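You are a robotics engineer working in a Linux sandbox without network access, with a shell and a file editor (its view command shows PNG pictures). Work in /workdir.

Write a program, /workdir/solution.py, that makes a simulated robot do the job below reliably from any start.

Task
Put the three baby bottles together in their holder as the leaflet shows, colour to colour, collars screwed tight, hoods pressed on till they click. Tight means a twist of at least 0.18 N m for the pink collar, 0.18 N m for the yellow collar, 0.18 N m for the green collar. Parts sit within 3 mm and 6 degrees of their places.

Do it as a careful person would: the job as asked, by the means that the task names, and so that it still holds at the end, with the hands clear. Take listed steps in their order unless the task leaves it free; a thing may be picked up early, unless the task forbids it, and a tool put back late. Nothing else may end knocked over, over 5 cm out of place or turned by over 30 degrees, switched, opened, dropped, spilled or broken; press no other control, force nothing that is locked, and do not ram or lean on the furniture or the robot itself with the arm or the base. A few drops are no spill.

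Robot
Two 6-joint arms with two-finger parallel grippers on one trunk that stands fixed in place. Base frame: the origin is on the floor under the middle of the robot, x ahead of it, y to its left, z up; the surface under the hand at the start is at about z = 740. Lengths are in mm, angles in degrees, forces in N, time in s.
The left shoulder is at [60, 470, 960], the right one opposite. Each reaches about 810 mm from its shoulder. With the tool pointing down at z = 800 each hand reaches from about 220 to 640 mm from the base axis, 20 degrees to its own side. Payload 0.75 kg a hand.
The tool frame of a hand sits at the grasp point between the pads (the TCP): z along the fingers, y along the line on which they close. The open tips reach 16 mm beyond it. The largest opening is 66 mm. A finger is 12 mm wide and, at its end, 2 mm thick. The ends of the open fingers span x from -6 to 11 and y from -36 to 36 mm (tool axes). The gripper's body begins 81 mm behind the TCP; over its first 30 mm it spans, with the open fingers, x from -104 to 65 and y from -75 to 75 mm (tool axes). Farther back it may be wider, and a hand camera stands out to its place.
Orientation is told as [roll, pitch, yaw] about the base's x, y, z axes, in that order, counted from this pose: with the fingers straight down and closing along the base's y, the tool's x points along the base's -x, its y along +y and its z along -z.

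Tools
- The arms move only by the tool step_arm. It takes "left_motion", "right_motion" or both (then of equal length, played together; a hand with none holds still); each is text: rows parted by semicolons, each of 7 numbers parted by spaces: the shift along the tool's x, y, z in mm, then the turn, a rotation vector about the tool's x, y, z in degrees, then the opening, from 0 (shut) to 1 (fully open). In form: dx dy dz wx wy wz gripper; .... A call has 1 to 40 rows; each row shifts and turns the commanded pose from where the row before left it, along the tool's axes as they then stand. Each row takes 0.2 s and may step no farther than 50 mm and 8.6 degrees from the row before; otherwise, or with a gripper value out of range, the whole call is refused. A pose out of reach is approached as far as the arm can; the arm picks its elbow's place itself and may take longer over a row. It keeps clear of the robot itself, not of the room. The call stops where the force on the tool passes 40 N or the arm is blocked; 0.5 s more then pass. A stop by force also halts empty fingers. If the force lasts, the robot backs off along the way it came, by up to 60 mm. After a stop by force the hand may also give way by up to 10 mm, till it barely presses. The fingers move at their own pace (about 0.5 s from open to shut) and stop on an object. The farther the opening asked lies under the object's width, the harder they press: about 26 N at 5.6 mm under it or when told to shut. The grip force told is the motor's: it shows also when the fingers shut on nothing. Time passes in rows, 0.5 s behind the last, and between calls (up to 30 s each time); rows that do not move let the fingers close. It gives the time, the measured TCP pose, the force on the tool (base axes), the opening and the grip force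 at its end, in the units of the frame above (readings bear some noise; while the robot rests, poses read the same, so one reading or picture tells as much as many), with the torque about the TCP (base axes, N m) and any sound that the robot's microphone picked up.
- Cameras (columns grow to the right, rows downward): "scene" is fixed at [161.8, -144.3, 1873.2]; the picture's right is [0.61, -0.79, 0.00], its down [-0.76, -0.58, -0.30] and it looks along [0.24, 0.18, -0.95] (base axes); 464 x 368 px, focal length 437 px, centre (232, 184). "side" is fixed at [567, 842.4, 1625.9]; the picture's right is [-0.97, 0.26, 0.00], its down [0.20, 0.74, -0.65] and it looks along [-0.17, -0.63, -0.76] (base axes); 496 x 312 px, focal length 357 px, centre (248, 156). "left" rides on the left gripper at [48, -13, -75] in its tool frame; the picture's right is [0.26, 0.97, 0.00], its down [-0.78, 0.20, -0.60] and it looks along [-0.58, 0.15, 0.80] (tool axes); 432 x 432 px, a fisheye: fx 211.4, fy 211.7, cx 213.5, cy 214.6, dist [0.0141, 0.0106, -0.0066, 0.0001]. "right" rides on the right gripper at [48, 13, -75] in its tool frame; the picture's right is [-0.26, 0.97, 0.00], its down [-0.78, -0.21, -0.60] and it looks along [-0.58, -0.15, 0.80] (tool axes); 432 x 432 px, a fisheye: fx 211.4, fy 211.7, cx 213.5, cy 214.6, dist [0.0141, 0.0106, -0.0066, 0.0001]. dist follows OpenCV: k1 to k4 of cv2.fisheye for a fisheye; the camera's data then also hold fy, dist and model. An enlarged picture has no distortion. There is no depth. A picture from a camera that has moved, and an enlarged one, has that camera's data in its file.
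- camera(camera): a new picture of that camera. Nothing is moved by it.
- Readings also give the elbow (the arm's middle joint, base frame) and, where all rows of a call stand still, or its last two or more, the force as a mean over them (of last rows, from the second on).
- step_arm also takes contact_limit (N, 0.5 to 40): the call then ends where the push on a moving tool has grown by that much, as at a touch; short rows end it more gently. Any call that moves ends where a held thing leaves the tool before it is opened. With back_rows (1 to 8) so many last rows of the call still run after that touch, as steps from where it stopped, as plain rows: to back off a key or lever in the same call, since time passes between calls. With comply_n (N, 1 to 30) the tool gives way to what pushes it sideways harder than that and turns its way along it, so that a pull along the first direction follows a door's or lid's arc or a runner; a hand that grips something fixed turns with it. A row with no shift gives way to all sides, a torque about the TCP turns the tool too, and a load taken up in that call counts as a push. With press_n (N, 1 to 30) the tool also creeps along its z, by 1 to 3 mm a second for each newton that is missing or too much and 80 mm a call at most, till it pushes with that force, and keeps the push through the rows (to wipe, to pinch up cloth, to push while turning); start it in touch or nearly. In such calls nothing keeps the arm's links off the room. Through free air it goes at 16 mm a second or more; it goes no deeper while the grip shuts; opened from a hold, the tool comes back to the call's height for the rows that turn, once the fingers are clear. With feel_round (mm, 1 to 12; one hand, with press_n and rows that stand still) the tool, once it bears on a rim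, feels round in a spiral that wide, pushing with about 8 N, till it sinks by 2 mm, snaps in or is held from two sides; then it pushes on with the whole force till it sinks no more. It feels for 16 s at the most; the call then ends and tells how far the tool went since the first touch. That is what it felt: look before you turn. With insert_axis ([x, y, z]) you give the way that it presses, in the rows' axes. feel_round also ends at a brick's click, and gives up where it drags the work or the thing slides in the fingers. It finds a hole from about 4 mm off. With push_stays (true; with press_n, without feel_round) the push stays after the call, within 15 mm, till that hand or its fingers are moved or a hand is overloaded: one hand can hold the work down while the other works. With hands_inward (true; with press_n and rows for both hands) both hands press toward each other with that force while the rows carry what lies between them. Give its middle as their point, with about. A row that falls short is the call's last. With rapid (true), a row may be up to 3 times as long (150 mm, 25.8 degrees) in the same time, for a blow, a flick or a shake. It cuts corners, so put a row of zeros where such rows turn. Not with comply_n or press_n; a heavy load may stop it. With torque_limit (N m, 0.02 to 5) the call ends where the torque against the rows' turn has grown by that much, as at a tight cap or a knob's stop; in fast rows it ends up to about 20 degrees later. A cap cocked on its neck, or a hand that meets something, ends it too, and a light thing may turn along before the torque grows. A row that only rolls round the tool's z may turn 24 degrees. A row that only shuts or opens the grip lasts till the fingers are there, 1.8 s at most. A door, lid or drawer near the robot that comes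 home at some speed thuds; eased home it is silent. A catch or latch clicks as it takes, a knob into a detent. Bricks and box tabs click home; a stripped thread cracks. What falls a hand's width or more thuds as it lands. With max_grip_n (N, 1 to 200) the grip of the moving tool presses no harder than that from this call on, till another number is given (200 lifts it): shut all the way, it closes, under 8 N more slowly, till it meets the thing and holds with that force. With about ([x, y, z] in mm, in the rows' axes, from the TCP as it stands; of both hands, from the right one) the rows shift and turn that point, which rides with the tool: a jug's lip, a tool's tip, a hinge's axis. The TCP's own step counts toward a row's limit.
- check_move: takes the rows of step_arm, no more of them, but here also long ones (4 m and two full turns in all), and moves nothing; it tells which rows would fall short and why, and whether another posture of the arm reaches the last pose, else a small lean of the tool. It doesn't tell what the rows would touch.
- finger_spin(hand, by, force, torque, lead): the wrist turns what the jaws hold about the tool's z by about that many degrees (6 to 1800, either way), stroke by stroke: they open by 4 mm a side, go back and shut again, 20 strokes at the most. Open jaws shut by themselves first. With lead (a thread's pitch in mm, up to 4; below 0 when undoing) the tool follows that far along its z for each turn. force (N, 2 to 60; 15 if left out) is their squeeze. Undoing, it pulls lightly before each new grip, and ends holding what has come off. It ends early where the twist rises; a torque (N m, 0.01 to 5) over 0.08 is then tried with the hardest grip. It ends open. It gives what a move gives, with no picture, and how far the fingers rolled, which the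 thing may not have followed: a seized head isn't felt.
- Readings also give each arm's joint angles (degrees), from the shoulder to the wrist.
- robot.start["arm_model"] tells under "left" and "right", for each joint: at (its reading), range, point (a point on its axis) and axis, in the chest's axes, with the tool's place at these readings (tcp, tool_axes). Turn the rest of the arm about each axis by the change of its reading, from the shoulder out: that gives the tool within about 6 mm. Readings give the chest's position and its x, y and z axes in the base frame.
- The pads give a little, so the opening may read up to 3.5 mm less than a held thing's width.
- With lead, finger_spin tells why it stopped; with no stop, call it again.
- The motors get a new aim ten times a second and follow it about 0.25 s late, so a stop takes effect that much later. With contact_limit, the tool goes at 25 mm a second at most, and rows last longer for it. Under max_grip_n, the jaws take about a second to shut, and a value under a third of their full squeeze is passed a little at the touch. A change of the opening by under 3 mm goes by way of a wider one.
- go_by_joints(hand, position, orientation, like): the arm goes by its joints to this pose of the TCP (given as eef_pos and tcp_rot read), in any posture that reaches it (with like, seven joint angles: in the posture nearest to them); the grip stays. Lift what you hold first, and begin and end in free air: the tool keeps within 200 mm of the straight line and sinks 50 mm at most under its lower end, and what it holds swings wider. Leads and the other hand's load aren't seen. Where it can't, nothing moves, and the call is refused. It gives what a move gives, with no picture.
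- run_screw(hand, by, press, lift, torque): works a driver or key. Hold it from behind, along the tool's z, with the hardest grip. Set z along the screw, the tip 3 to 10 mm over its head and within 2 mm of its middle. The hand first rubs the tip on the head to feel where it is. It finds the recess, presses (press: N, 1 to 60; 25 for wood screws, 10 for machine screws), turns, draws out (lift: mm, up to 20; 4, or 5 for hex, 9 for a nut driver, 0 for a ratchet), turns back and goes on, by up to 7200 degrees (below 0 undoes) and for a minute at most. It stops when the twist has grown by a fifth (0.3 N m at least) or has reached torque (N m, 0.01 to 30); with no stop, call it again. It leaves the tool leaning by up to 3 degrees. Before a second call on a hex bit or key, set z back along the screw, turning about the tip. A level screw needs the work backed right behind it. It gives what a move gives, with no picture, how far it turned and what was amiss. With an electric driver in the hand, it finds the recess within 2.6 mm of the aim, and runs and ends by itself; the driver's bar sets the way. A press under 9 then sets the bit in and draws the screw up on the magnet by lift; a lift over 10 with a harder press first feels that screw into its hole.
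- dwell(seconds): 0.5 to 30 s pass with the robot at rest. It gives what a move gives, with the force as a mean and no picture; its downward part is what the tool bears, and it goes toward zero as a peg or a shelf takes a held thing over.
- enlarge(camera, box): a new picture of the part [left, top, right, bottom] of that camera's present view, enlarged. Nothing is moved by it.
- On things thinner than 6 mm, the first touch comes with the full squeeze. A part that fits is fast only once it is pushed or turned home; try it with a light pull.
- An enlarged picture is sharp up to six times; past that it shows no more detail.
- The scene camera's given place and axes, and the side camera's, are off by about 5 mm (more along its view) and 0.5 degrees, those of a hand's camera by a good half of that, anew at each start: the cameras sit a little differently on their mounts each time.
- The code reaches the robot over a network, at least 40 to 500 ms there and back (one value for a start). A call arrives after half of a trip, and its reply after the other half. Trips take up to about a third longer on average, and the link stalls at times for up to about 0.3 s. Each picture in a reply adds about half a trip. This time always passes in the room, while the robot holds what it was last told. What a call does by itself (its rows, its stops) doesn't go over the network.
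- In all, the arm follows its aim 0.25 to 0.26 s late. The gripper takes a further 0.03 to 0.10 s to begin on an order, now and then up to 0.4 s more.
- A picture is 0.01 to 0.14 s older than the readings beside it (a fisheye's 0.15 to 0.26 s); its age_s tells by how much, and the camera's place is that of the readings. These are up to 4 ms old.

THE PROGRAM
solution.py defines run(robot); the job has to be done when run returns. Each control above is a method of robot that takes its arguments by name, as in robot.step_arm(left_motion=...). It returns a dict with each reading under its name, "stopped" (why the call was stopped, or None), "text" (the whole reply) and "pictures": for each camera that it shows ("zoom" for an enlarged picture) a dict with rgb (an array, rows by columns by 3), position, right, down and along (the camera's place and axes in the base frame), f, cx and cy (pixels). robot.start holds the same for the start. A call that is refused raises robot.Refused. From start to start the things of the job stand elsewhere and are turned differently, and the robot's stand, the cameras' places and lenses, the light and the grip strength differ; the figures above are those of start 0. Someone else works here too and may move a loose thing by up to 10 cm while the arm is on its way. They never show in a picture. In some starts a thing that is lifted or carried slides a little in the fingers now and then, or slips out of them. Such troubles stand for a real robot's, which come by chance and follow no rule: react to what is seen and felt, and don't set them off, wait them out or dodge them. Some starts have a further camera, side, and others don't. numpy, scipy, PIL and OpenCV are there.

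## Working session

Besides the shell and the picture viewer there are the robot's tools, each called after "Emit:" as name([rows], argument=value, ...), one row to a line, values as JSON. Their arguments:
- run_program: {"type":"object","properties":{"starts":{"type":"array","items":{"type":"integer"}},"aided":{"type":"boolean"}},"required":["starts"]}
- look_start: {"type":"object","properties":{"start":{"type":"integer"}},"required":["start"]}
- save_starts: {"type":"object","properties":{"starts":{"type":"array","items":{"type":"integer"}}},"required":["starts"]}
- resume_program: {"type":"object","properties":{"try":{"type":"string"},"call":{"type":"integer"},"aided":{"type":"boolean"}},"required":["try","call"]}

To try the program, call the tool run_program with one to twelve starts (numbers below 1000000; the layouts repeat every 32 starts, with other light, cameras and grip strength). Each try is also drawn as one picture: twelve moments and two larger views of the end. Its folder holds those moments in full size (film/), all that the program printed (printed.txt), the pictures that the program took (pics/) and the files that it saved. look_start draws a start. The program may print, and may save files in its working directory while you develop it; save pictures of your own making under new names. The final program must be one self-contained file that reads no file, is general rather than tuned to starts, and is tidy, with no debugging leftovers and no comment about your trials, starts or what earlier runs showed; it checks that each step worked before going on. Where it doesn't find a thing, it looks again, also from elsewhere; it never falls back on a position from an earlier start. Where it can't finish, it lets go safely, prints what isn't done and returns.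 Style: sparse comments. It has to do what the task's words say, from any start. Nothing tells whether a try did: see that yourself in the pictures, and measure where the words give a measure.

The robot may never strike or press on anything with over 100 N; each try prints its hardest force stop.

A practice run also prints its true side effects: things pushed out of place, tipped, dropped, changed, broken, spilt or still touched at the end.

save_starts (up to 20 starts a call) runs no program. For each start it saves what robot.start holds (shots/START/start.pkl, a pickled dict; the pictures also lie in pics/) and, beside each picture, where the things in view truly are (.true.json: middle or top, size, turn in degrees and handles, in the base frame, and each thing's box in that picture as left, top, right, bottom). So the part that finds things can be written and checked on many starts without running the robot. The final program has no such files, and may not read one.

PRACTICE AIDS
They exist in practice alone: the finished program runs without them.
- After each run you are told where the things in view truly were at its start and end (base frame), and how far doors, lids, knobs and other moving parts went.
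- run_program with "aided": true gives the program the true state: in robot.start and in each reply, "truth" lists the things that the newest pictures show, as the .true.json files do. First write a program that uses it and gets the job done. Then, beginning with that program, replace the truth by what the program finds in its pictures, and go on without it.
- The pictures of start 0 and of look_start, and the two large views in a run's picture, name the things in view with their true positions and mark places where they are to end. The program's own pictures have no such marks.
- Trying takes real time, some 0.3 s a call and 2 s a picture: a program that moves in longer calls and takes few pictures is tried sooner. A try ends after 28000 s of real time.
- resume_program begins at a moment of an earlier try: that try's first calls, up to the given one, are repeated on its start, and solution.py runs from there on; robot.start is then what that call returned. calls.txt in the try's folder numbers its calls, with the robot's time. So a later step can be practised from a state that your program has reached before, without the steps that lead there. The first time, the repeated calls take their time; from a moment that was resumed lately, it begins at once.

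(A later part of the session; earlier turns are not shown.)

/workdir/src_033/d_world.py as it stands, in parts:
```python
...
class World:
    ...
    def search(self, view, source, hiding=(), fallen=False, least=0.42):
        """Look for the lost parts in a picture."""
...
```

Emit:
run_program(starts=[28,29,30,31,160,161,162,163,164,166,169,171])

```text
start 28: the program ran to its end; ended at 1130 s after 558 calls; force stops 0; side effects: none; picture: runs/034_start28/film.png
truly, at the start (base frame, mm): bottle holder middle [396.0, 103.0, 759.0], turned -13.0 degrees; pink-banded feeding bottle middle [600.0, 183.0, 792.0], turned -16.0 degrees; vent tube middle [408.0, 243.0, 774.0], turned -149.0 degrees; teat middle [265.0, -71.0, 759.0], turned -137.0 degrees; yellow-banded feeding bottle middle [388.0, 597.0, 792.0], turned -174.0 degrees; vent tube middle [423.0, 311.0, 774.0], turned -108.0 degrees; teat middle [305.0, -315.0, 759.0], turned -178.0 degrees; green-banded feeding bottle middle [634.0, 373.0, 792.0], turned -148.0 degrees; vent tube middle [618.0, 71.0, 774.0], turned -66.0 degrees; teat middle [366.0, -120.0, 759.0], turned -70.0 degrees; pink collar middle [332.0, -206.0, 752.0], turned -122.0 degrees; pink hood middle [393.0, -39.0, 764.0], turned 159.0 degrees; yellow collar middle [525.0, -342.0, 752.0], turned 93.0 degrees; yellow hood middle [533.0, -182.0, 764.0], turned -92.0 degrees; green collar middle [403.0, -378.0, 752.0], turned 126.0 degrees; green hood middle [589.0, -98.0, 764.0], turned 123.0 degrees
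truly, at the end (base frame, mm): bottle holder middle [397.0, 102.0, 759.0], turned -13.0 degrees; pink-banded feeding bottle middle [312.0, 122.0, 804.0], turned -52.0 degrees; vent tube middle [312.0, 122.0, 834.0], turned -176.0 degrees; teat middle [483.0, 80.0, 883.0], turned -110.0 degrees; yellow-banded feeding bottle middle [397.0, 103.0, 804.0], turned 103.0 degrees; vent tube middle [397.0, 103.0, 834.0], turned -132.0 degrees; teat middle [396.0, 103.0, 883.0], turned -167.0 degrees; green-banded feeding bottle middle [483.0, 81.0, 804.0], turned 168.0 degrees; vent tube middle [483.0, 80.0, 834.0], turned -100.0 degrees; teat middle [312.0, 122.0, 883.0], turned -80.0 degrees; pink collar middle [312.0, 122.0, 857.0], turned 38.0 degrees; pink hood middle [312.0, 122.0, 887.0], turned 159.0 degrees; yellow collar middle [397.0, 103.0, 857.0], turned -44.0 degrees; yellow hood middle [397.0, 103.0, 887.0], turned -67.0 degrees; green collar middle [483.0, 81.0, 857.0], turned -10.0 degrees; green hood middle [483.0, 81.0, 887.0], turned 159.0 degrees
All three bottles are assembled.

start 29: the program ran to its end; ended at 1369 s after 627 calls; force stops 0; side effects: none; picture: runs/034_start29/film.png
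truly, at the start (base frame, mm): bottle holder middle [520.0, 97.0, 759.0], turned -86.0 degrees; pink-banded feeding bottle middle [399.0, 198.0, 792.0], turned 116.0 degrees; vent tube middle [308.0, 429.0, 774.0], turned 112.0 degrees; teat middle [377.0, 108.0, 759.0], turned 26.0 degrees; yellow-banded feeding bottle middle [375.0, 345.0, 792.0], turned 44.0 degrees; vent tube middle [620.0, 48.0, 774.0], turned -68.0 degrees; teat middle [423.0, -70.0, 759.0], turned 177.0 degrees; green-banded feeding bottle middle [435.0, 457.0, 792.0], turned 150.0 degrees; vent tube middle [652.0, 382.0, 774.0], turned 61.0 degrees; teat middle [424.0, -388.0, 759.0], turned 129.0 degrees; pink collar middle [436.0, -269.0, 752.0], turned -18.0 degrees; pink hood middle [626.0, -220.0, 764.0], turned -52.0 degrees; yellow collar middle [551.0, -301.0, 752.0], turned -2.0 degrees; yellow hood middle [342.0, -86.0, 764.0], turned 102.0 degrees; green collar middle [337.0, 23.0, 752.0], turned 2.0 degrees; green hood middle [523.0, -97.0, 764.0], turned 88.0 degrees
truly, at the end (base frame, mm): bottle holder middle [519.0, 97.0, 759.0], turned -86.0 degrees; pink-banded feeding bottle middle [513.0, 184.0, 804.0], turned 109.0 degrees; vent tube middle [519.0, 99.0, 834.0], turned -134.0 degrees; teat middle [513.0, 185.0, 883.0], turned 29.0 degrees; yellow-banded feeding bottle middle [519.0, 98.0, 804.0], turned 27.0 degrees; vent tube middle [513.0, 185.0, 834.0], turned -86.0 degrees; teat middle [519.0, 99.0, 883.0], turned -154.0 degrees; green-banded feeding bottle middle [525.0, 10.0, 804.0], turned 65.0 degrees; vent tube middle [525.0, 10.0, 834.0], turned 73.0 degrees; pink collar middle [513.0, 184.0, 857.0], turned -152.0 degrees; pink hood middle [513.0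, 184.0, 887.0], turned 8.0 degrees; yellow collar middle [519.0, 98.0, 857.0], turned -125.0 degrees; yellow hood middle [519.0, 98.0, 887.0], turned 127.0 degrees; green collar middle [525.0, 10.0, 857.0], turned 161.0 degrees; green hood middle [525.0, 10.0, 887.0], turned 90.0 degrees
Planning anew: the teat needs a closer look.
All three bottles are assembled.

start 30: the program ran to its end; ended at 1299 s after 545 calls; force stops 0; side effects: none; picture: runs/034_start30/film.png
truly, at the start (base frame, mm): bottle holder middle [520.0, 200.0, 759.0], turned -90.0 degrees; pink-banded feeding bottle middle [315.0, 500.0, 792.0], turned -88.0 degrees; vent tube middle [369.0, 642.0, 774.0], turned -26.0 degrees; teat middle [545.0, -217.0, 759.0], turned -41.0 degrees; yellow-banded feeding bottle middle [358.0, 326.0, 792.0], turned -90.0 degrees; vent tube middle [481.0, 507.0, 774.0], turned -78.0 degrees; teat middle [330.0, 29.0, 759.0], turned -145.0 degrees; green-banded feeding bottle middle [637.0, 240.0, 792.0], turned -171.0 degrees; vent tube middle [641.0, 538.0, 774.0], turned 161.0 degrees; teat middle [683.0, -174.0, 759.0], turned 125.0 degrees; pink collar middle [377.0, 107.0, 752.0], turned 80.0 degrees; pink hood middle [618.0, -9.0, 764.0], turned -157.0 degrees; yellow collar middle [406.0, 192.0, 752.0], turned 75.0 degrees; yellow hood middle [367.0, -101.0, 764.0], turned -102.0 degrees; green collar middle [631.0, 124.0, 752.0], turned 6.0 degrees; green hood middle [453.0, -256.0, 764.0], turned 172.0 degrees
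truly, at the end (base frame, mm): bottle holder middle [520.0, 200.0, 759.0], turned -90.0 degrees; pink-banded feeding bottle middle [520.0, 289.0, 804.0], turned -122.0 degrees; vent tube middle [520.0, 289.0, 834.0], turned -88.0 degrees; teat middle [521.0, 200.0, 883.0], turned 1.0 degrees; yellow-banded feeding bottle middle [521.0, 200.0, 804.0], turned -110.0 degrees; vent tube middle [521.0, 200.0, 834.0], turned -86.0 degrees; teat middle [520.0, 289.0, 883.0], turned -123.0 degrees; green-banded feeding bottle middle [519.0, 112.0, 804.0], turned -170.0 degrees; vent tube middle [518.0, 112.0, 834.0], turned 99.0 degrees; teat middle [518.0, 112.0, 883.0], turned 162.0 degrees; pink collar middle [520.0, 289.0, 857.0], turned -94.0 degrees; pink hood middle [520.0, 289.0, 887.0], turned -19.0 degrees; yellow collar middle [521.0, 200.0, 857.0], turned -123.0 degrees; yellow hood middle [521.0, 200.0, 887.0], turned -67.0 degrees; green collar middle [519.0, 112.0, 857.0], turned -133.0 degrees; green hood middle [519.0, 112.0, 887.0], turned -141.0 degrees
All three bottles are assembled.

start 31: the program ran to its end; ended at 976 s after 484 calls; force stops 0; side effects: none; picture: runs/034_start31/film.png
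truly, at the start (base frame, mm): bottle holder middle [450.0, 211.0, 759.0], turned -81.0 degrees; pink-banded feeding bottle middle [599.0, 673.0, 792.0], turned -83.0 degrees; vent tube middle [395.0, 604.0, 774.0], turned 74.0 degrees; teat middle [593.0, 169.0, 759.0], turned 131.0 degrees; yellow-banded feeding bottle middle [408.0, 424.0, 792.0], turned -172.0 degrees; vent tube middle [333.0, 407.0, 774.0], turned 95.0 degrees; teat middle [325.0, 179.0, 759.0], turned 135.0 degrees; green-banded feeding bottle middle [612.0, 559.0, 792.0], turned -32.0 degrees; vent tube middle [602.0, 353.0, 774.0], turned 118.0 degrees; teat middle [387.0, -263.0, 759.0], turned 142.0 degrees; pink collar middle [378.0, -161.0, 752.0], turned -123.0 degrees; pink hood middle [429.0, -70.0, 764.0], turned 172.0 degrees; yellow collar middle [313.0, 317.0, 752.0], turned 96.0 degrees; yellow hood middle [296.0, 2.0, 764.0], turned -76.0 degrees; green collar middle [642.0, -127.0, 752.0], turned -96.0 degrees; green hood middle [576.0, 36.0, 764.0], turned 35.0 degrees
truly, at the end (base frame, mm): bottle holder middle [449.0, 211.0, 759.0], turned -81.0 degrees; pink-banded feeding bottle middle [434.0, 298.0, 804.0], turned -138.0 degrees; vent tube middle [434.0, 298.0, 834.0], turned 17.0 degrees; teat middle [463.0, 124.0, 883.0], turned 132.0 degrees; yellow-banded feeding bottle middle [448.0, 211.0, 804.0], turned 166.0 degrees; vent tube middle [449.0, 211.0, 834.0], turned 44.0 degrees; teat middle [435.0, 298.0, 883.0], turned 148.0 degrees; green-banded feeding bottle middle [463.0, 124.0, 804.0], turned -101.0 degrees; vent tube middle [463.0, 124.0, 834.0], turned 131.0 degrees; teat middle [449.0, 211.0, 883.0], turned 136.0 degrees; pink collar middle [434.0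, 298.0, 857.0], turned 53.0 degrees; pink hood middle [434.0, 298.0, 887.0], turned -139.0 degrees; yellow collar middle [448.0, 211.0, 857.0], turned -103.0 degrees; yellow hood middle [448.0, 211.0, 887.0], turned -52.0 degrees; green collar middle [463.0, 124.0, 857.0], turned 114.0 degrees; green hood middle [463.0, 124.0, 887.0], turned 142.0 degrees
All three bottles are assembled.

start 160: the program ran to its end; ended at 1088 s after 472 calls; force stops 0; side effects: none; picture: runs/034_start160/film.png
truly, at the start (base frame, mm): bottle holder middle [290.0, 150.0, 759.0], turned -86.0 degrees; pink-banded feeding bottle middle [544.0, 248.0, 792.0], turned 57.0 degrees; vent tube middle [719.0, 346.0, 774.0], turned 12.0 degrees; teat middle [557.0, -60.0, 759.0], turned 161.0 degrees; yellow-banded feeding bottle middle [354.0, 559.0, 792.0], turned -54.0 degrees; vent tube middle [431.0, 179.0, 774.0], turned 90.0 degrees; teat middle [495.0, 117.0, 759.0], turned 63.0 degrees; green-banded feeding bottle middle [494.0, 21.0, 792.0], turned -52.0 degrees; vent tube middle [325.0, 345.0, 774.0], turned 135.0 degrees; teat middle [607.0, -209.0, 759.0], turned -33.0 degrees; pink collar middle [404.0, -145.0, 752.0], turned -14.0 degrees; pink hood middle [387.0, -267.0, 764.0], turned 19.0 degrees; yellow collar middle [399.0, -17.0, 752.0], turned -175.0 degrees; yellow hood middle [706.0, -258.0, 764.0], turned -162.0 degrees; green collar middle [289.0, -302.0, 752.0], turned -8.0 degrees; green hood middle [593.0, 152.0, 764.0], turned -95.0 degrees
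truly, at the end (base frame, mm): bottle holder middle [290.0, 150.0, 759.0], turned -86.0 degrees; pink-banded feeding bottle middle [283.0, 239.0, 804.0], turned 14.0 degrees; vent tube middle [296.0, 62.0, 834.0], turned -60.0 degrees; teat middle [290.0, 150.0, 883.0], turned 178.0 degrees; yellow-banded feeding bottle middle [290.0, 150.0, 804.0], turned -147.0 degrees; vent tube middle [283.0, 239.0, 834.0], turned 60.0 degrees; teat middle [283.0, 239.0, 883.0], turned 31.0 degrees; green-banded feeding bottle middle [296.0, 62.0, 804.0], turned -98.0 degrees; vent tube middle [290.0, 150.0, 834.0], turned 81.0 degrees; teat middle [296.0, 62.0, 883.0], turned -20.0 degrees; pink collar middle [283.0, 239.0, 857.0], turned 153.0 degrees; pink hood middle [283.0, 239.0, 887.0], turned 46.0 degrees; yellow collar middle [290.0, 150.0, 857.0], turned 3.0 degrees; yellow hood middle [290.0, 150.0, 887.0], turned -119.0 degrees; green collar middle [296.0, 62.0, 857.0], turned 96.0 degrees; green hood middle [296.0, 62.0, 887.0], turned -119.0 degrees
All three bottles are assembled.

start 161: the program ran to its end; ended at 1091 s after 547 calls; force stops 0; side effects: none; picture: runs/034_start161/film.png
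truly, at the start (base frame, mm): bottle holder middle [523.0, 178.0, 759.0], turned -90.0 degrees; pink-banded feeding bottle middle [316.0, 510.0, 792.0], turned 99.0 degrees; vent tube middle [379.0, 603.0, 774.0], turned -98.0 degrees; teat middle [307.0, -91.0, 759.0], turned 27.0 degrees; yellow-banded feeding bottle middle [409.0, 347.0, 792.0], turned -12.0 degrees; vent tube middle [466.0, 539.0, 774.0], turned -170.0 degrees; teat middle [316.0, 88.0, 759.0], turned 55.0 degrees; green-banded feeding bottle middle [411.0, 447.0, 792.0], turned -44.0 degrees; vent tube middle [631.0, 272.0, 774.0], turned 173.0 degrees; teat middle [406.0, 59.0, 759.0], turned -22.0 degrees; pink collar middle [420.0, -60.0, 752.0], turned 21.0 degrees; pink hood middle [353.0, 223.0, 764.0], turned 145.0 degrees; yellow collar middle [577.0, -52.0, 752.0], turned -76.0 degrees; yellow hood middle [617.0, 49.0, 764.0], turned 175.0 degrees; green collar middle [572.0, -137.0, 752.0], turned -103.0 degrees; green hood middle [525.0, -250.0, 764.0], turned -133.0 degrees
truly, at the end (base frame, mm): bottle holder middle [523.0, 178.0, 759.0], turned -90.0 degrees; pink-banded feeding bottle middle [522.0, 266.0, 804.0], turned 69.0 degrees; vent tube middle [522.0, 179.0, 834.0], turned -167.0 degrees; teat middle [521.0, 89.0, 883.0], turned 48.0 degrees; yellow-banded feeding bottle middle [522.0, 178.0, 804.0], turned -31.0 degrees; vent tube middle [523.0, 266.0, 834.0], turned 161.0 degrees; teat middle [522.0, 266.0, 883.0], turned 83.0 degrees; green-banded feeding bottle middle [521.0, 90.0, 804.0], turned -92.0 degrees; vent tube middle [521.0, 89.0, 834.0], turned 138.0 degrees; teat middle [522.0, 178.0, 883.0], turned -19.0 degrees; pink collar middle [522.0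, 266.0, 857.0], turned -137.0 degrees; pink hood middle [522.0, 266.0, 887.0], turned 170.0 degrees; yellow collar middle [522.0, 178.0, 857.0], turned 150.0 degrees; yellow hood middle [522.0, 178.0, 887.0], turned -161.0 degrees; green collar middle [521.0, 90.0, 857.0], turned 111.0 degrees; green hood middle [521.0, 90.0, 887.0], turned -74.0 degrees
All three bottles are assembled.

start 162: the program ran to its end; ended at 1289 s after 614 calls; force stops 0; side effects: none; picture: runs/034_start162/film.png
truly, at the start (base frame, mm): bottle holder middle [418.0, 162.0, 759.0], turned 159.0 degrees; pink-banded feeding bottle middle [375.0, 423.0, 792.0], turned -3.0 degrees; vent tube middle [480.0, 635.0, 774.0], turned -142.0 degrees; teat middle [415.0, -154.0, 759.0], turned -54.0 degrees; yellow-banded feeding bottle middle [482.0, 450.0, 792.0], turned 98.0 degrees; vent tube middle [411.0, 532.0, 774.0], turned 157.0 degrees; teat middle [511.0, -236.0, 759.0], turned -143.0 degrees; green-banded feeding bottle middle [629.0, 287.0, 792.0], turned 25.0 degrees; vent tube middle [709.0, 566.0, 774.0], turned 3.0 degrees; teat middle [596.0, -99.0, 759.0], turned -18.0 degrees; pink collar middle [511.0, 9.0, 752.0], turned -121.0 degrees; pink hood middle [688.0, -192.0, 764.0], turned 62.0 degrees; yellow collar middle [363.0, -269.0, 752.0], turned 58.0 degrees; yellow hood middle [635.0, -21.0, 764.0], turned 7.0 degrees; green collar middle [486.0, -77.0, 752.0], turned 176.0 degrees; green hood middle [618.0, 181.0, 764.0], turned -94.0 degrees
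truly, at the end (base frame, mm): bottle holder middle [417.0, 163.0, 759.0], turned 158.0 degrees; pink-banded feeding bottle middle [499.0, 130.0, 804.0], turned -29.0 degrees; teat middle [499.0, 129.0, 883.0], turned -39.0 degrees; yellow-banded feeding bottle middle [418.0, 163.0, 804.0], turned 55.0 degrees; vent tube middle [336.0, 196.0, 834.0], turned 49.0 degrees; teat middle [418.0, 163.0, 883.0], turned -87.0 degrees; green-banded feeding bottle middle [336.0, 196.0, 804.0], turned -33.0 degrees; vent tube middle [499.0, 130.0, 834.0], turned -53.0 degrees; teat middle [336.0, 196.0, 883.0], turned -25.0 degrees; pink collar middle [499.0, 130.0, 857.0], turned 43.0 degrees; pink hood middle [499.0, 130.0, 887.0], turned 132.0 degrees; yellow collar middle [418.0, 163.0, 857.0], turned -68.0 degrees; yellow hood middle [418.0, 163.0, 887.0], turned 30.0 degrees; green collar middle [336.0, 196.0, 857.0], turned -41.0 degrees; green hood middle [336.0, 196.0, 887.0], turned -93.0 degrees
Planning anew: the bottle has moved.
All three bottles are assembled.

start 163: the program ran to its end; ended at 969 s after 452 calls; force stops 0; side effects: none; picture: runs/034_start163/film.png
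truly, at the start (base frame, mm): bottle holder middle [520.0, 300.0, 759.0], turned -90.0 degrees; pink-banded feeding bottle middle [440.0, 640.0, 792.0], turned 46.0 degrees; vent tube middle [341.0, 634.0, 774.0], turned -70.0 degrees; teat middle [494.0, -146.0, 759.0], turned 48.0 degrees; yellow-banded feeding bottle middle [467.0, 762.0, 792.0], turned -67.0 degrees; vent tube middle [675.0, 649.0, 774.0], turned -110.0 degrees; teat middle [299.0, 206.0, 759.0], turned 64.0 degrees; green-banded feeding bottle middle [407.0, 508.0, 792.0], turned -76.0 degrees; vent tube middle [408.0, 425.0, 774.0], turned 153.0 degrees; teat middle [479.0, -29.0, 759.0], turned 120.0 degrees; pink collar middle [592.0, -60.0, 752.0], turned 99.0 degrees; pink hood middle [500.0, 89.0, 764.0], turned 1.0 degrees; yellow collar middle [350.0, 303.0, 752.0], turned -15.0 degrees; yellow hood middle [405.0, -1.0, 764.0], turned -13.0 degrees; green collar middle [381.0, 215.0, 752.0], turned 51.0 degrees; green hood middle [632.0, 183.0, 764.0], turned 73.0 degrees
truly, at the end (base frame, mm): bottle holder middle [520.0, 300.0, 759.0], turned -90.0 degrees; pink-banded feeding bottle middle [520.0, 387.0, 804.0], turned -17.0 degrees; vent tube middle [520.0, 299.0, 834.0], turned -159.0 degrees; teat middle [520.0, 387.0, 883.0], turned 93.0 degrees; yellow-banded feeding bottle middle [520.0, 299.0, 804.0], turned -155.0 degrees; vent tube middle [521.0, 212.0, 834.0], turned -164.0 degrees; teat middle [520.0, 300.0, 883.0], turned 55.0 degrees; green-banded feeding bottle middle [521.0, 212.0, 804.0], turned -126.0 degrees; vent tube middle [520.0, 387.0, 834.0], turned 126.0 degrees; teat middle [522.0, 212.0, 883.0], turned 115.0 degrees; pink collar middle [520.0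, 387.0, 857.0], turned -31.0 degrees; pink hood middle [520.0, 387.0, 887.0], turned 25.0 degrees; yellow collar middle [520.0, 299.0, 857.0], turned 141.0 degrees; yellow hood middle [520.0, 299.0, 887.0], turned 23.0 degrees; green collar middle [521.0, 212.0, 857.0], turned -140.0 degrees; green hood middle [521.0, 212.0, 887.0], turned 91.0 degrees
Planning anew: the green hood has moved.
All three bottles are assembled.

start 164: the program ran to its end; ended at 1146 s after 574 calls; force stops 0; side effects: none; picture: runs/034_start164/film.png
truly, at the start (base frame, mm): bottle holder middle [501.0, 202.0, 759.0], turned -82.0 degrees; pink-banded feeding bottle middle [479.0, 456.0, 792.0], turned -68.0 degrees; vent tube middle [501.0, 537.0, 774.0], turned -97.0 degrees; teat middle [630.0, 185.0, 759.0], turned 97.0 degrees; yellow-banded feeding bottle middle [594.0, 635.0, 792.0], turned -77.0 degrees; vent tube middle [314.0, 457.0, 774.0], turned 35.0 degrees; teat middle [371.0, -133.0, 759.0], turned -179.0 degrees; green-banded feeding bottle middle [324.0, 309.0, 792.0], turned 70.0 degrees; vent tube middle [368.0, 385.0, 774.0], turned -80.0 degrees; teat middle [400.0, -28.0, 759.0], turned 79.0 degrees; pink collar middle [639.0, -115.0, 752.0], turned 167.0 degrees; pink hood middle [522.0, -141.0, 764.0], turned 54.0 degrees; yellow collar middle [505.0, -14.0, 752.0], turned 19.0 degrees; yellow hood middle [405.0, -235.0, 764.0], turned -4.0 degrees; green collar middle [340.0, 151.0, 752.0], turned -12.0 degrees; green hood middle [651.0, -223.0, 764.0], turned -46.0 degrees
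truly, at the end (base frame, mm): bottle holder middle [501.0, 202.0, 759.0], turned -82.0 degrees; pink-banded feeding bottle middle [488.0, 289.0, 804.0], turned -84.0 degrees; vent tube middle [488.0, 289.0, 834.0], turned -129.0 degrees; teat middle [515.0, 115.0, 883.0], turned 95.0 degrees; yellow-banded feeding bottle middle [500.0, 202.0, 804.0], turned 169.0 degrees; vent tube middle [500.0, 202.0, 834.0], turned -69.0 degrees; teat middle [500.0, 202.0, 883.0], turned 148.0 degrees; green-banded feeding bottle middle [514.0, 115.0, 804.0], turned 58.0 degrees; vent tube middle [515.0, 115.0, 834.0], turned -117.0 degrees; teat middle [488.0, 289.0, 883.0], turned 105.0 degrees; pink collar middle [488.0, 289.0, 857.0], turned 4.0 degrees; pink hood middle [488.0, 289.0, 887.0], turned 100.0 degrees; yellow collar middle [500.0, 202.0, 857.0], turned 158.0 degrees; yellow hood middle [500.0, 202.0, 887.0], turned 42.0 degrees; green collar middle [514.0, 115.0, 857.0], turned 174.0 degrees; green hood middle [514.0, 115.0, 887.0], turned 12.0 degrees
All three bottles are assembled.

start 166: the program ran to its end; ended at 1169 s after 750 calls; force stops 0; side effects: feed collar green is still touched; picture: runs/034_start166/film.png
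truly, at the start (base frame, mm): bottle holder middle [474.0, 164.0, 759.0], turned 97.0 degrees; pink-banded feeding bottle middle [662.0, 351.0, 792.0], turned -81.0 degrees; vent tube middle [655.0, 211.0, 774.0], turned -46.0 degrees; teat middle [584.0, -172.0, 759.0], turned -109.0 degrees; yellow-banded feeding bottle middle [491.0, 587.0, 792.0], turned -158.0 degrees; vent tube middle [436.0, 436.0, 774.0], turned 6.0 degrees; teat middle [334.0, 43.0, 759.0], turned -81.0 degrees; green-banded feeding bottle middle [333.0, 301.0, 792.0], turned -172.0 degrees; vent tube middle [326.0, 405.0, 774.0], turned -126.0 degrees; teat middle [401.0, -150.0, 759.0], turned 165.0 degrees; pink collar middle [447.0, -324.0, 752.0], turned -66.0 degrees; pink hood middle [625.0, -46.0, 764.0], turned 39.0 degrees; yellow collar middle [351.0, -236.0, 752.0], turned -29.0 degrees; yellow hood middle [530.0, -71.0, 764.0], turned 92.0 degrees; green collar middle [637.0, 52.0, 752.0], turned 86.0 degrees; green hood middle [327.0, 181.0, 764.0], turned 5.0 degrees
truly, at the end (base frame, mm): bottle holder middle [474.0, 164.0, 759.0], turned 97.0 degrees; pink-banded feeding bottle middle [484.0, 76.0, 804.0], turned -148.0 degrees; vent tube middle [485.0, 76.0, 834.0], turned -99.0 degrees; teat middle [485.0, 76.0, 883.0], turned -66.0 degrees; yellow-banded feeding bottle middle [473.0, 165.0, 804.0], turned 148.0 degrees; vent tube middle [474.0, 165.0, 834.0], turned -24.0 degrees; teat middle [464.0, 253.0, 883.0], turned -51.0 degrees; green-banded feeding bottle middle [463.0, 251.0, 804.0], turned -160.0 degrees; vent tube middle [463.0, 252.0, 834.0], turned -160.0 degrees; teat middle [474.0, 165.0, 883.0], turned -151.0 degrees; pink collar middle [484.0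, 76.0, 857.0], turned 160.0 degrees; pink hood middle [625.0, -46.0, 764.0], turned 39.0 degrees; yellow collar middle [473.0, 165.0, 857.0], turned -162.0 degrees; yellow hood middle [530.0, -71.0, 764.0], turned 92.0 degrees; green collar middle [73.0, 624.0, 1007.0], turned -176.0 degrees; green hood middle [327.0, 181.0, 764.0], turned 5.0 degrees
Trying again: the bottle has turned in the fingers.
Trying again: the yellow ring isn't where it was.
Planning anew: the green collar needs a closer look.
Trying again: the green collar isn't where it was.
Trying again: the green collar isn't where it was.
Trying again: the green collar has turned in the fingers.
Trying again: the green collar has turned in the fingers.
Trying again: there is no place for the green collar.
Trying again: there is no place for the green collar.
Trying again: there is no place for the green collar.
Trying again: there is no place for the green collar.
Trying again: there is no place for the green collar.
Trying again: there is no place for the green collar.
Trying again: there is no place for the green collar.
Trying again: there is no place for the green collar.
Trying again: there is no place for the green collar.
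Trying again: there is no place for the green collar.
Trying again: there is no place for the green collar.
Trying again: there is no place for the green collar.
Trying again: there is no place for the green collar.
Trying again: there is no place for the green collar.
Not done: fitting the pink hood, fitting the yellow hood, fitting the green collar, fitting the green hood.

start 169: the program ran to its end; ended at 1211 s after 550 calls; force stops 0; side effects: none; picture: runs/034_start169/film.png
truly, at the start (base frame, mm): bottle holder middle [490.0, 167.0, 759.0], turned -75.0 degrees; pink-banded feeding bottle middle [360.0, 337.0, 792.0], turned 176.0 degrees; vent tube middle [653.0, 488.0, 774.0], turned -19.0 degrees; teat middle [396.0, -190.0, 759.0], turned 56.0 degrees; yellow-banded feeding bottle middle [338.0, 439.0, 792.0], turned 176.0 degrees; vent tube middle [660.0, 268.0, 774.0], turned -126.0 degrees; teat middle [536.0, -91.0, 759.0], turned -169.0 degrees; green-banded feeding bottle middle [452.0, 406.0, 792.0], turned 73.0 degrees; vent tube middle [450.0, 623.0, 774.0], turned 20.0 degrees; teat middle [631.0, -86.0, 759.0], turned 79.0 degrees; pink collar middle [644.0, 49.0, 752.0], turned 115.0 degrees; pink hood middle [471.0, -164.0, 764.0], turned 76.0 degrees; yellow collar middle [341.0, 85.0, 752.0], turned -3.0 degrees; yellow hood middle [572.0, -243.0, 764.0], turned -160.0 degrees; green collar middle [316.0, -104.0, 752.0], turned -65.0 degrees; green hood middle [648.0, 155.0, 764.0], turned 137.0 degrees
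truly, at the end (base frame, mm): bottle holder middle [490.0, 168.0, 759.0], turned -75.0 degrees; pink-banded feeding bottle middle [467.0, 253.0, 804.0], turned 140.0 degrees; vent tube middle [489.0, 166.0, 834.0], turned -59.0 degrees; teat middle [467.0, 253.0, 883.0], turned 73.0 degrees; yellow-banded feeding bottle middle [489.0, 167.0, 804.0], turned 124.0 degrees; vent tube middle [512.0, 81.0, 834.0], turned -160.0 degrees; teat middle [489.0, 166.0, 883.0], turned -137.0 degrees; green-banded feeding bottle middle [512.0, 82.0, 804.0], turned 21.0 degrees; vent tube middle [467.0, 253.0, 834.0], turned -64.0 degrees; teat middle [513.0, 82.0, 883.0], turned 74.0 degrees; pink collar middle [467.0, 253.0, 857.0], turned 61.0 degrees; pink hood middle [467.0, 253.0, 887.0], turned -176.0 degrees; yellow collar middle [489.0, 167.0, 857.0], turned 165.0 degrees; yellow hood middle [489.0, 167.0, 887.0], turned -100.0 degrees; green collar middle [512.0, 82.0, 857.0], turned 109.0 degrees; green hood middle [512.0, 82.0, 887.0], turned 117.0 degrees
All three bottles are assembled.

start 171: the program ran to its end; ended at 965 s after 489 calls; force stops 0; side effects: none; picture: runs/034_start171/film.png
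truly, at the start (base frame, mm): bottle holder middle [442.0, 126.0, 759.0], turned 85.0 degrees; pink-banded feeding bottle middle [284.0, 266.0, 792.0], turned 110.0 degrees; vent tube middle [595.0, 589.0, 774.0], turned 42.0 degrees; teat middle [528.0, -228.0, 759.0], turned 13.0 degrees; yellow-banded feeding bottle middle [429.0, 436.0, 792.0], turned 110.0 degrees; vent tube middle [349.0, 579.0, 774.0], turned 147.0 degrees; teat middle [631.0, -131.0, 759.0], turned 124.0 degrees; green-banded feeding bottle middle [620.0, 485.0, 792.0], turned 131.0 degrees; vent tube middle [292.0, 446.0, 774.0], turned -18.0 degrees; teat middle [284.0, -120.0, 759.0], turned -161.0 degrees; pink collar middle [312.0, 122.0, 752.0], turned 139.0 degrees; pink hood middle [456.0, -131.0, 764.0], turned 16.0 degrees; yellow collar middle [345.0, -297.0, 752.0], turned -31.0 degrees; yellow hood middle [551.0, -96.0, 764.0], turned 111.0 degrees; green collar middle [440.0, -315.0, 752.0], turned -3.0 degrees; green hood middle [561.0, 62.0, 764.0], turned 26.0 degrees
truly, at the end (base frame, mm): bottle holder middle [441.0, 126.0, 759.0], turned 85.0 degrees; pink-banded feeding bottle middle [435.0, 38.0, 804.0], turned 97.0 degrees; vent tube middle [435.0, 37.0, 834.0], turned -116.0 degrees; teat middle [435.0, 38.0, 883.0], turned 23.0 degrees; yellow-banded feeding bottle middle [442.0, 127.0, 804.0], turned 21.0 degrees; vent tube middle [448.0, 213.0, 834.0], turned 81.0 degrees; teat middle [441.0, 126.0, 883.0], turned -170.0 degrees; green-banded feeding bottle middle [448.0, 214.0, 804.0], turned 87.0 degrees; vent tube middle [442.0, 126.0, 834.0], turned -60.0 degrees; teat middle [448.0, 213.0, 883.0], turned -131.0 degrees; pink collar middle [435.0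, 38.0, 857.0], turned -51.0 degrees; pink hood middle [435.0, 38.0, 887.0], turned 28.0 degrees; yellow collar middle [442.0, 127.0, 857.0], turned -163.0 degrees; yellow hood middle [442.0, 127.0, 887.0], turned 171.0 degrees; green collar middle [448.0, 214.0, 857.0], turned -127.0 degrees; green hood middle [448.0, 214.0, 887.0], turned 12.0 degrees
All three bottles are assembled.
```

View /workdir/runs/034_start166/film.png

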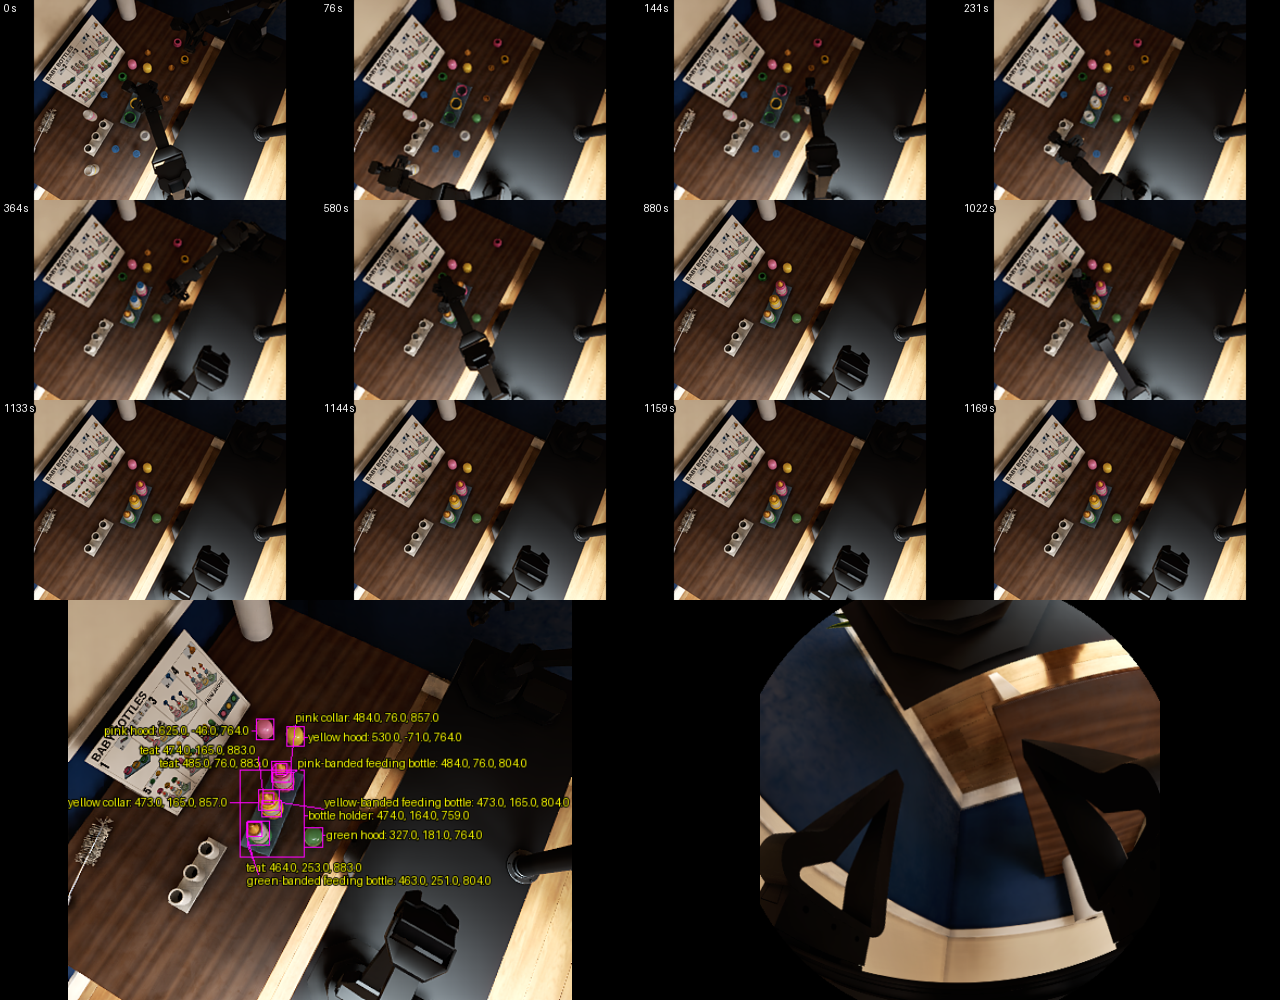

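```bash
cd /workdir; ls runs/034_start166/pics | grep png | grep -v zoom | sed 's/.png//' | tail -75 | paste -sd' '; ls runs/034_start166/pics | wc -l; grep -n "enlarge" runs/034_start166/calls.txt | awk -F'[: ]' '{print $2}' | awk 'NR%9==1' | paste -sd' '
```

```text
356_left 359_left 363_left 372_left 379_left 392_left 395_right 399_right 404_right 415_left 419_left 424_left 426_left 434_left 436_left 440_left 448_left 459_left 471_left 485_left 487_left 491_left 494_left 496_left 498_left 502_left 507_scene 519_left 523_left 528_scene 539_right 541_right 543_right 546_left 548_left 550_left 553_left 555_scene 566_right 568_right 570_right 574_left 576_left 578_left 582_left 589_left 591_left 595_left 600_left 604_left 608_left 612_scene 624_left 626_left 630_left 635_left 639_left 643_left 647_left 651_left 656_left 660_scene 670_scene 680_scene 690_scene 700_scene 710_scene 720_scene 730_scene 740_scene 750_scene 760_scene 770_scene 780_scene 790_scene
684
4 43 58 462 483 509 565 612 622 632 642 652 662 672 682 692 702 712 722 732 742
```

```bash
cd /workdir; cat > /tmp/mm.py <<'EOF'
import cv2,sys,numpy as np,glob
run=sys.argv[1]; ims=[]
for n in sys.argv[2:]:
    f=glob.glob('/workdir/runs/%s/pics/%03d_*.png'%(run,int(n)))[0]
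    a=cv2.imread(f)[60:340,76:356]; a=(255*(a/255.)**0.6).astype(np.uint8); cv2.putText(a,n,(3,14),0,.5,(0,255,255),1); ims.append(a)
while len(ims)%5: ims.append(ims[0]*0)
cv2.imwrite('/tmp/m.png',np.vstack([np.hstack(ims[i:i+5]) for i in range(0,len(ims),5)]))
EOF
python /tmp/mm.py 034_start166 491 494 502 519 523 578 582 589 591 595 600 604 608 624 626 630 635 643 651 656
```

```text
(no output)
```

View /tmp/m.png

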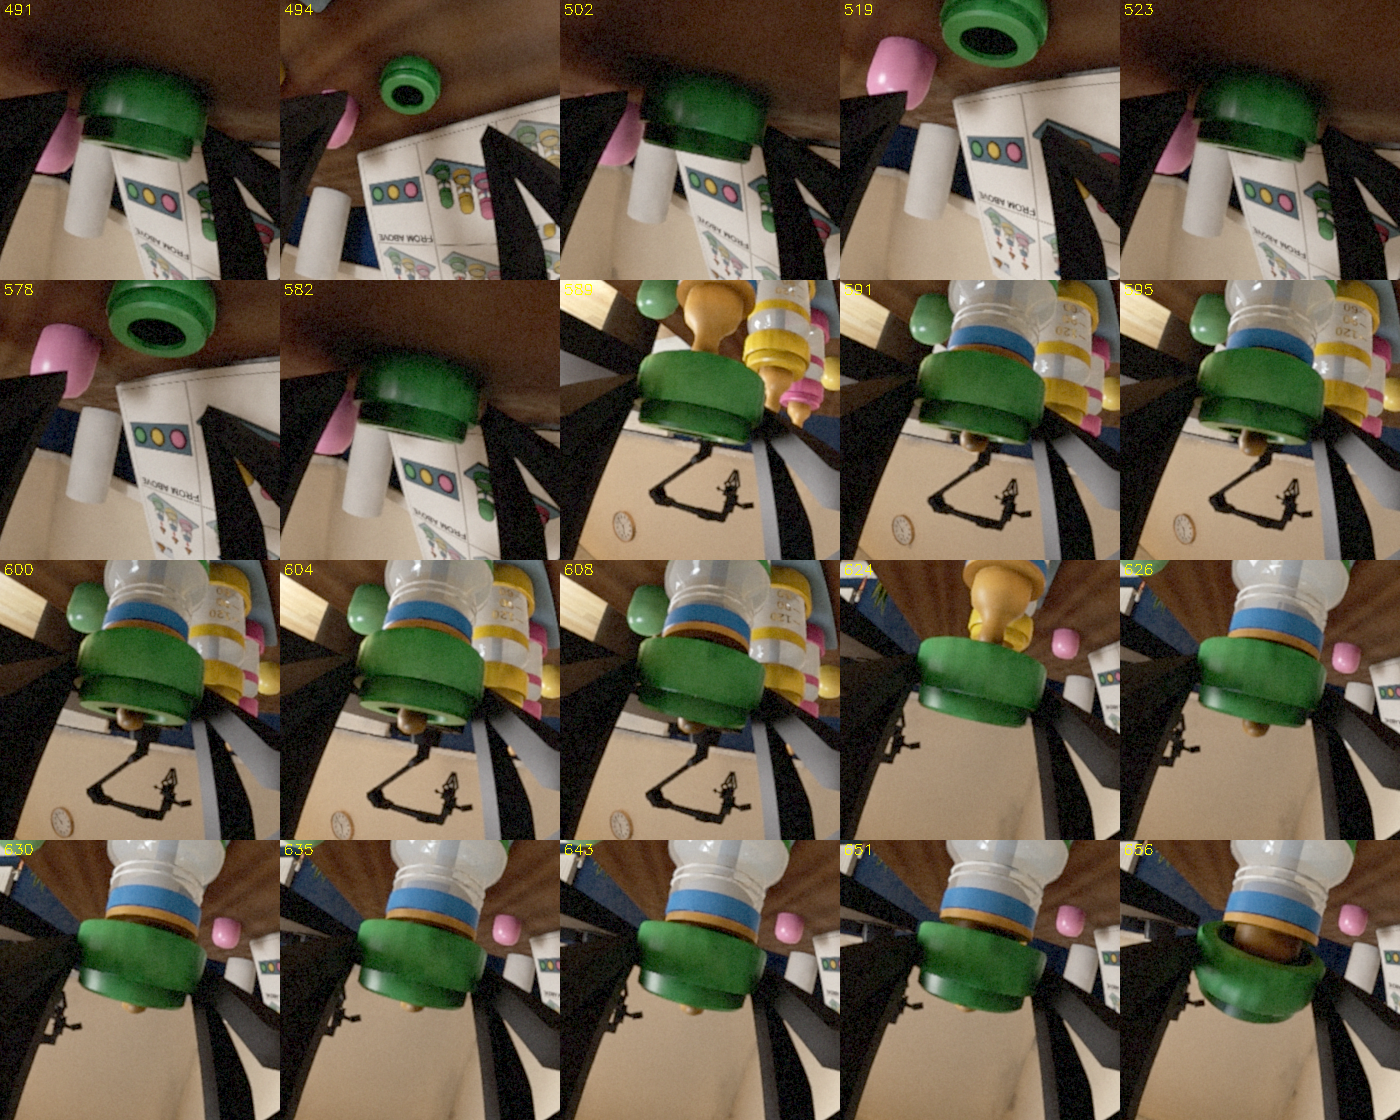

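```bash
cd /workdir; cat > dev/bytilt.py <<'EOF'
import re,glob,sys,collections,numpy as np
S=collections.defaultdict(list)
for pat in sys.argv[1:]:
  for f in sorted(glob.glob('/workdir/runs/%s*/trace.txt'%pat)):
    cur=None
    for l in list(open(f))+['[0] PUT teat [0 0 0] tilt 0']:
        m=re.match(r'\[(\d+)\] PUT (?:\w+ )?(bottle|vent|teat|collar|hood) \[\s*([-\d.]+)\s+([-\d.]+)\s+([-\d.]+)\s*\] tilt (\S+)',l)
        if m:
            if cur and cur[2]>745 and not(cur[2]<775 and cur[0]!='bottle') and cur[3]: S[cur[0],min(abs(cur[1])//12*12,36)].append(cur[3:])
            cur=[m[2],int(m[6]),float(m[5]),0,0]
        elif cur and re.match(r'\[\d+\] down',l): cur[3]+=1
        elif cur and 'TROUBLE' in l and re.search('turned in|would not go|sit right',l): cur[4]=1
for k in sorted(S):
    a=np.array(S[k]); print(k,len(a),'first miss %.2f'%(a[:,0]>1).mean(),'mean tries %.2f'%a[:,0].mean(),'trouble %.2f'%a[:,1].mean())
EOF
python dev/bytilt.py 025 026 027 028 029 032 033
```

```text
('bottle', 0) 121 first miss 0.02 mean tries 1.05 trouble 0.01
('bottle', 12) 80 first miss 0.03 mean tries 1.02 trouble 0.00
('bottle', 24) 24 first miss 0.04 mean tries 1.04 trouble 0.00
('bottle', 36) 5 first miss 0.00 mean tries 1.00 trouble 0.00
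('collar', 0) 77 first miss 0.21 mean tries 1.40 trouble 0.01
('collar', 12) 113 first miss 0.19 mean tries 1.42 trouble 0.05
('collar', 24) 18 first miss 0.28 mean tries 1.61 trouble 0.06
('collar', 36) 14 first miss 0.43 mean tries 2.21 trouble 0.00
('hood', 0) 75 first miss 0.13 mean tries 1.37 trouble 0.04
('hood', 12) 82 first miss 0.07 mean tries 1.07 trouble 0.00
('hood', 24) 36 first miss 0.08 mean tries 1.11 trouble 0.00
('hood', 36) 21 first miss 0.19 mean tries 1.38 trouble 0.00
('teat', 0) 88 first miss 0.06 mean tries 1.15 trouble 0.01
('teat', 12) 92 first miss 0.08 mean tries 1.09 trouble 0.02
('teat', 24) 38 first miss 0.03 mean tries 1.03 trouble 0.03
('teat', 36) 6 first miss 0.17 mean tries 1.33 trouble 0.00
('vent', 0) 96 first miss 0.00 mean tries 1.00 trouble 0.00
('vent', 12) 62 first miss 0.02 mean tries 1.02 trouble 0.00
('vent', 24) 44 first miss 0.05 mean tries 1.05 trouble 0.00
('vent', 36) 21 first miss 0.05 mean tries 1.05 trouble 0.00
```

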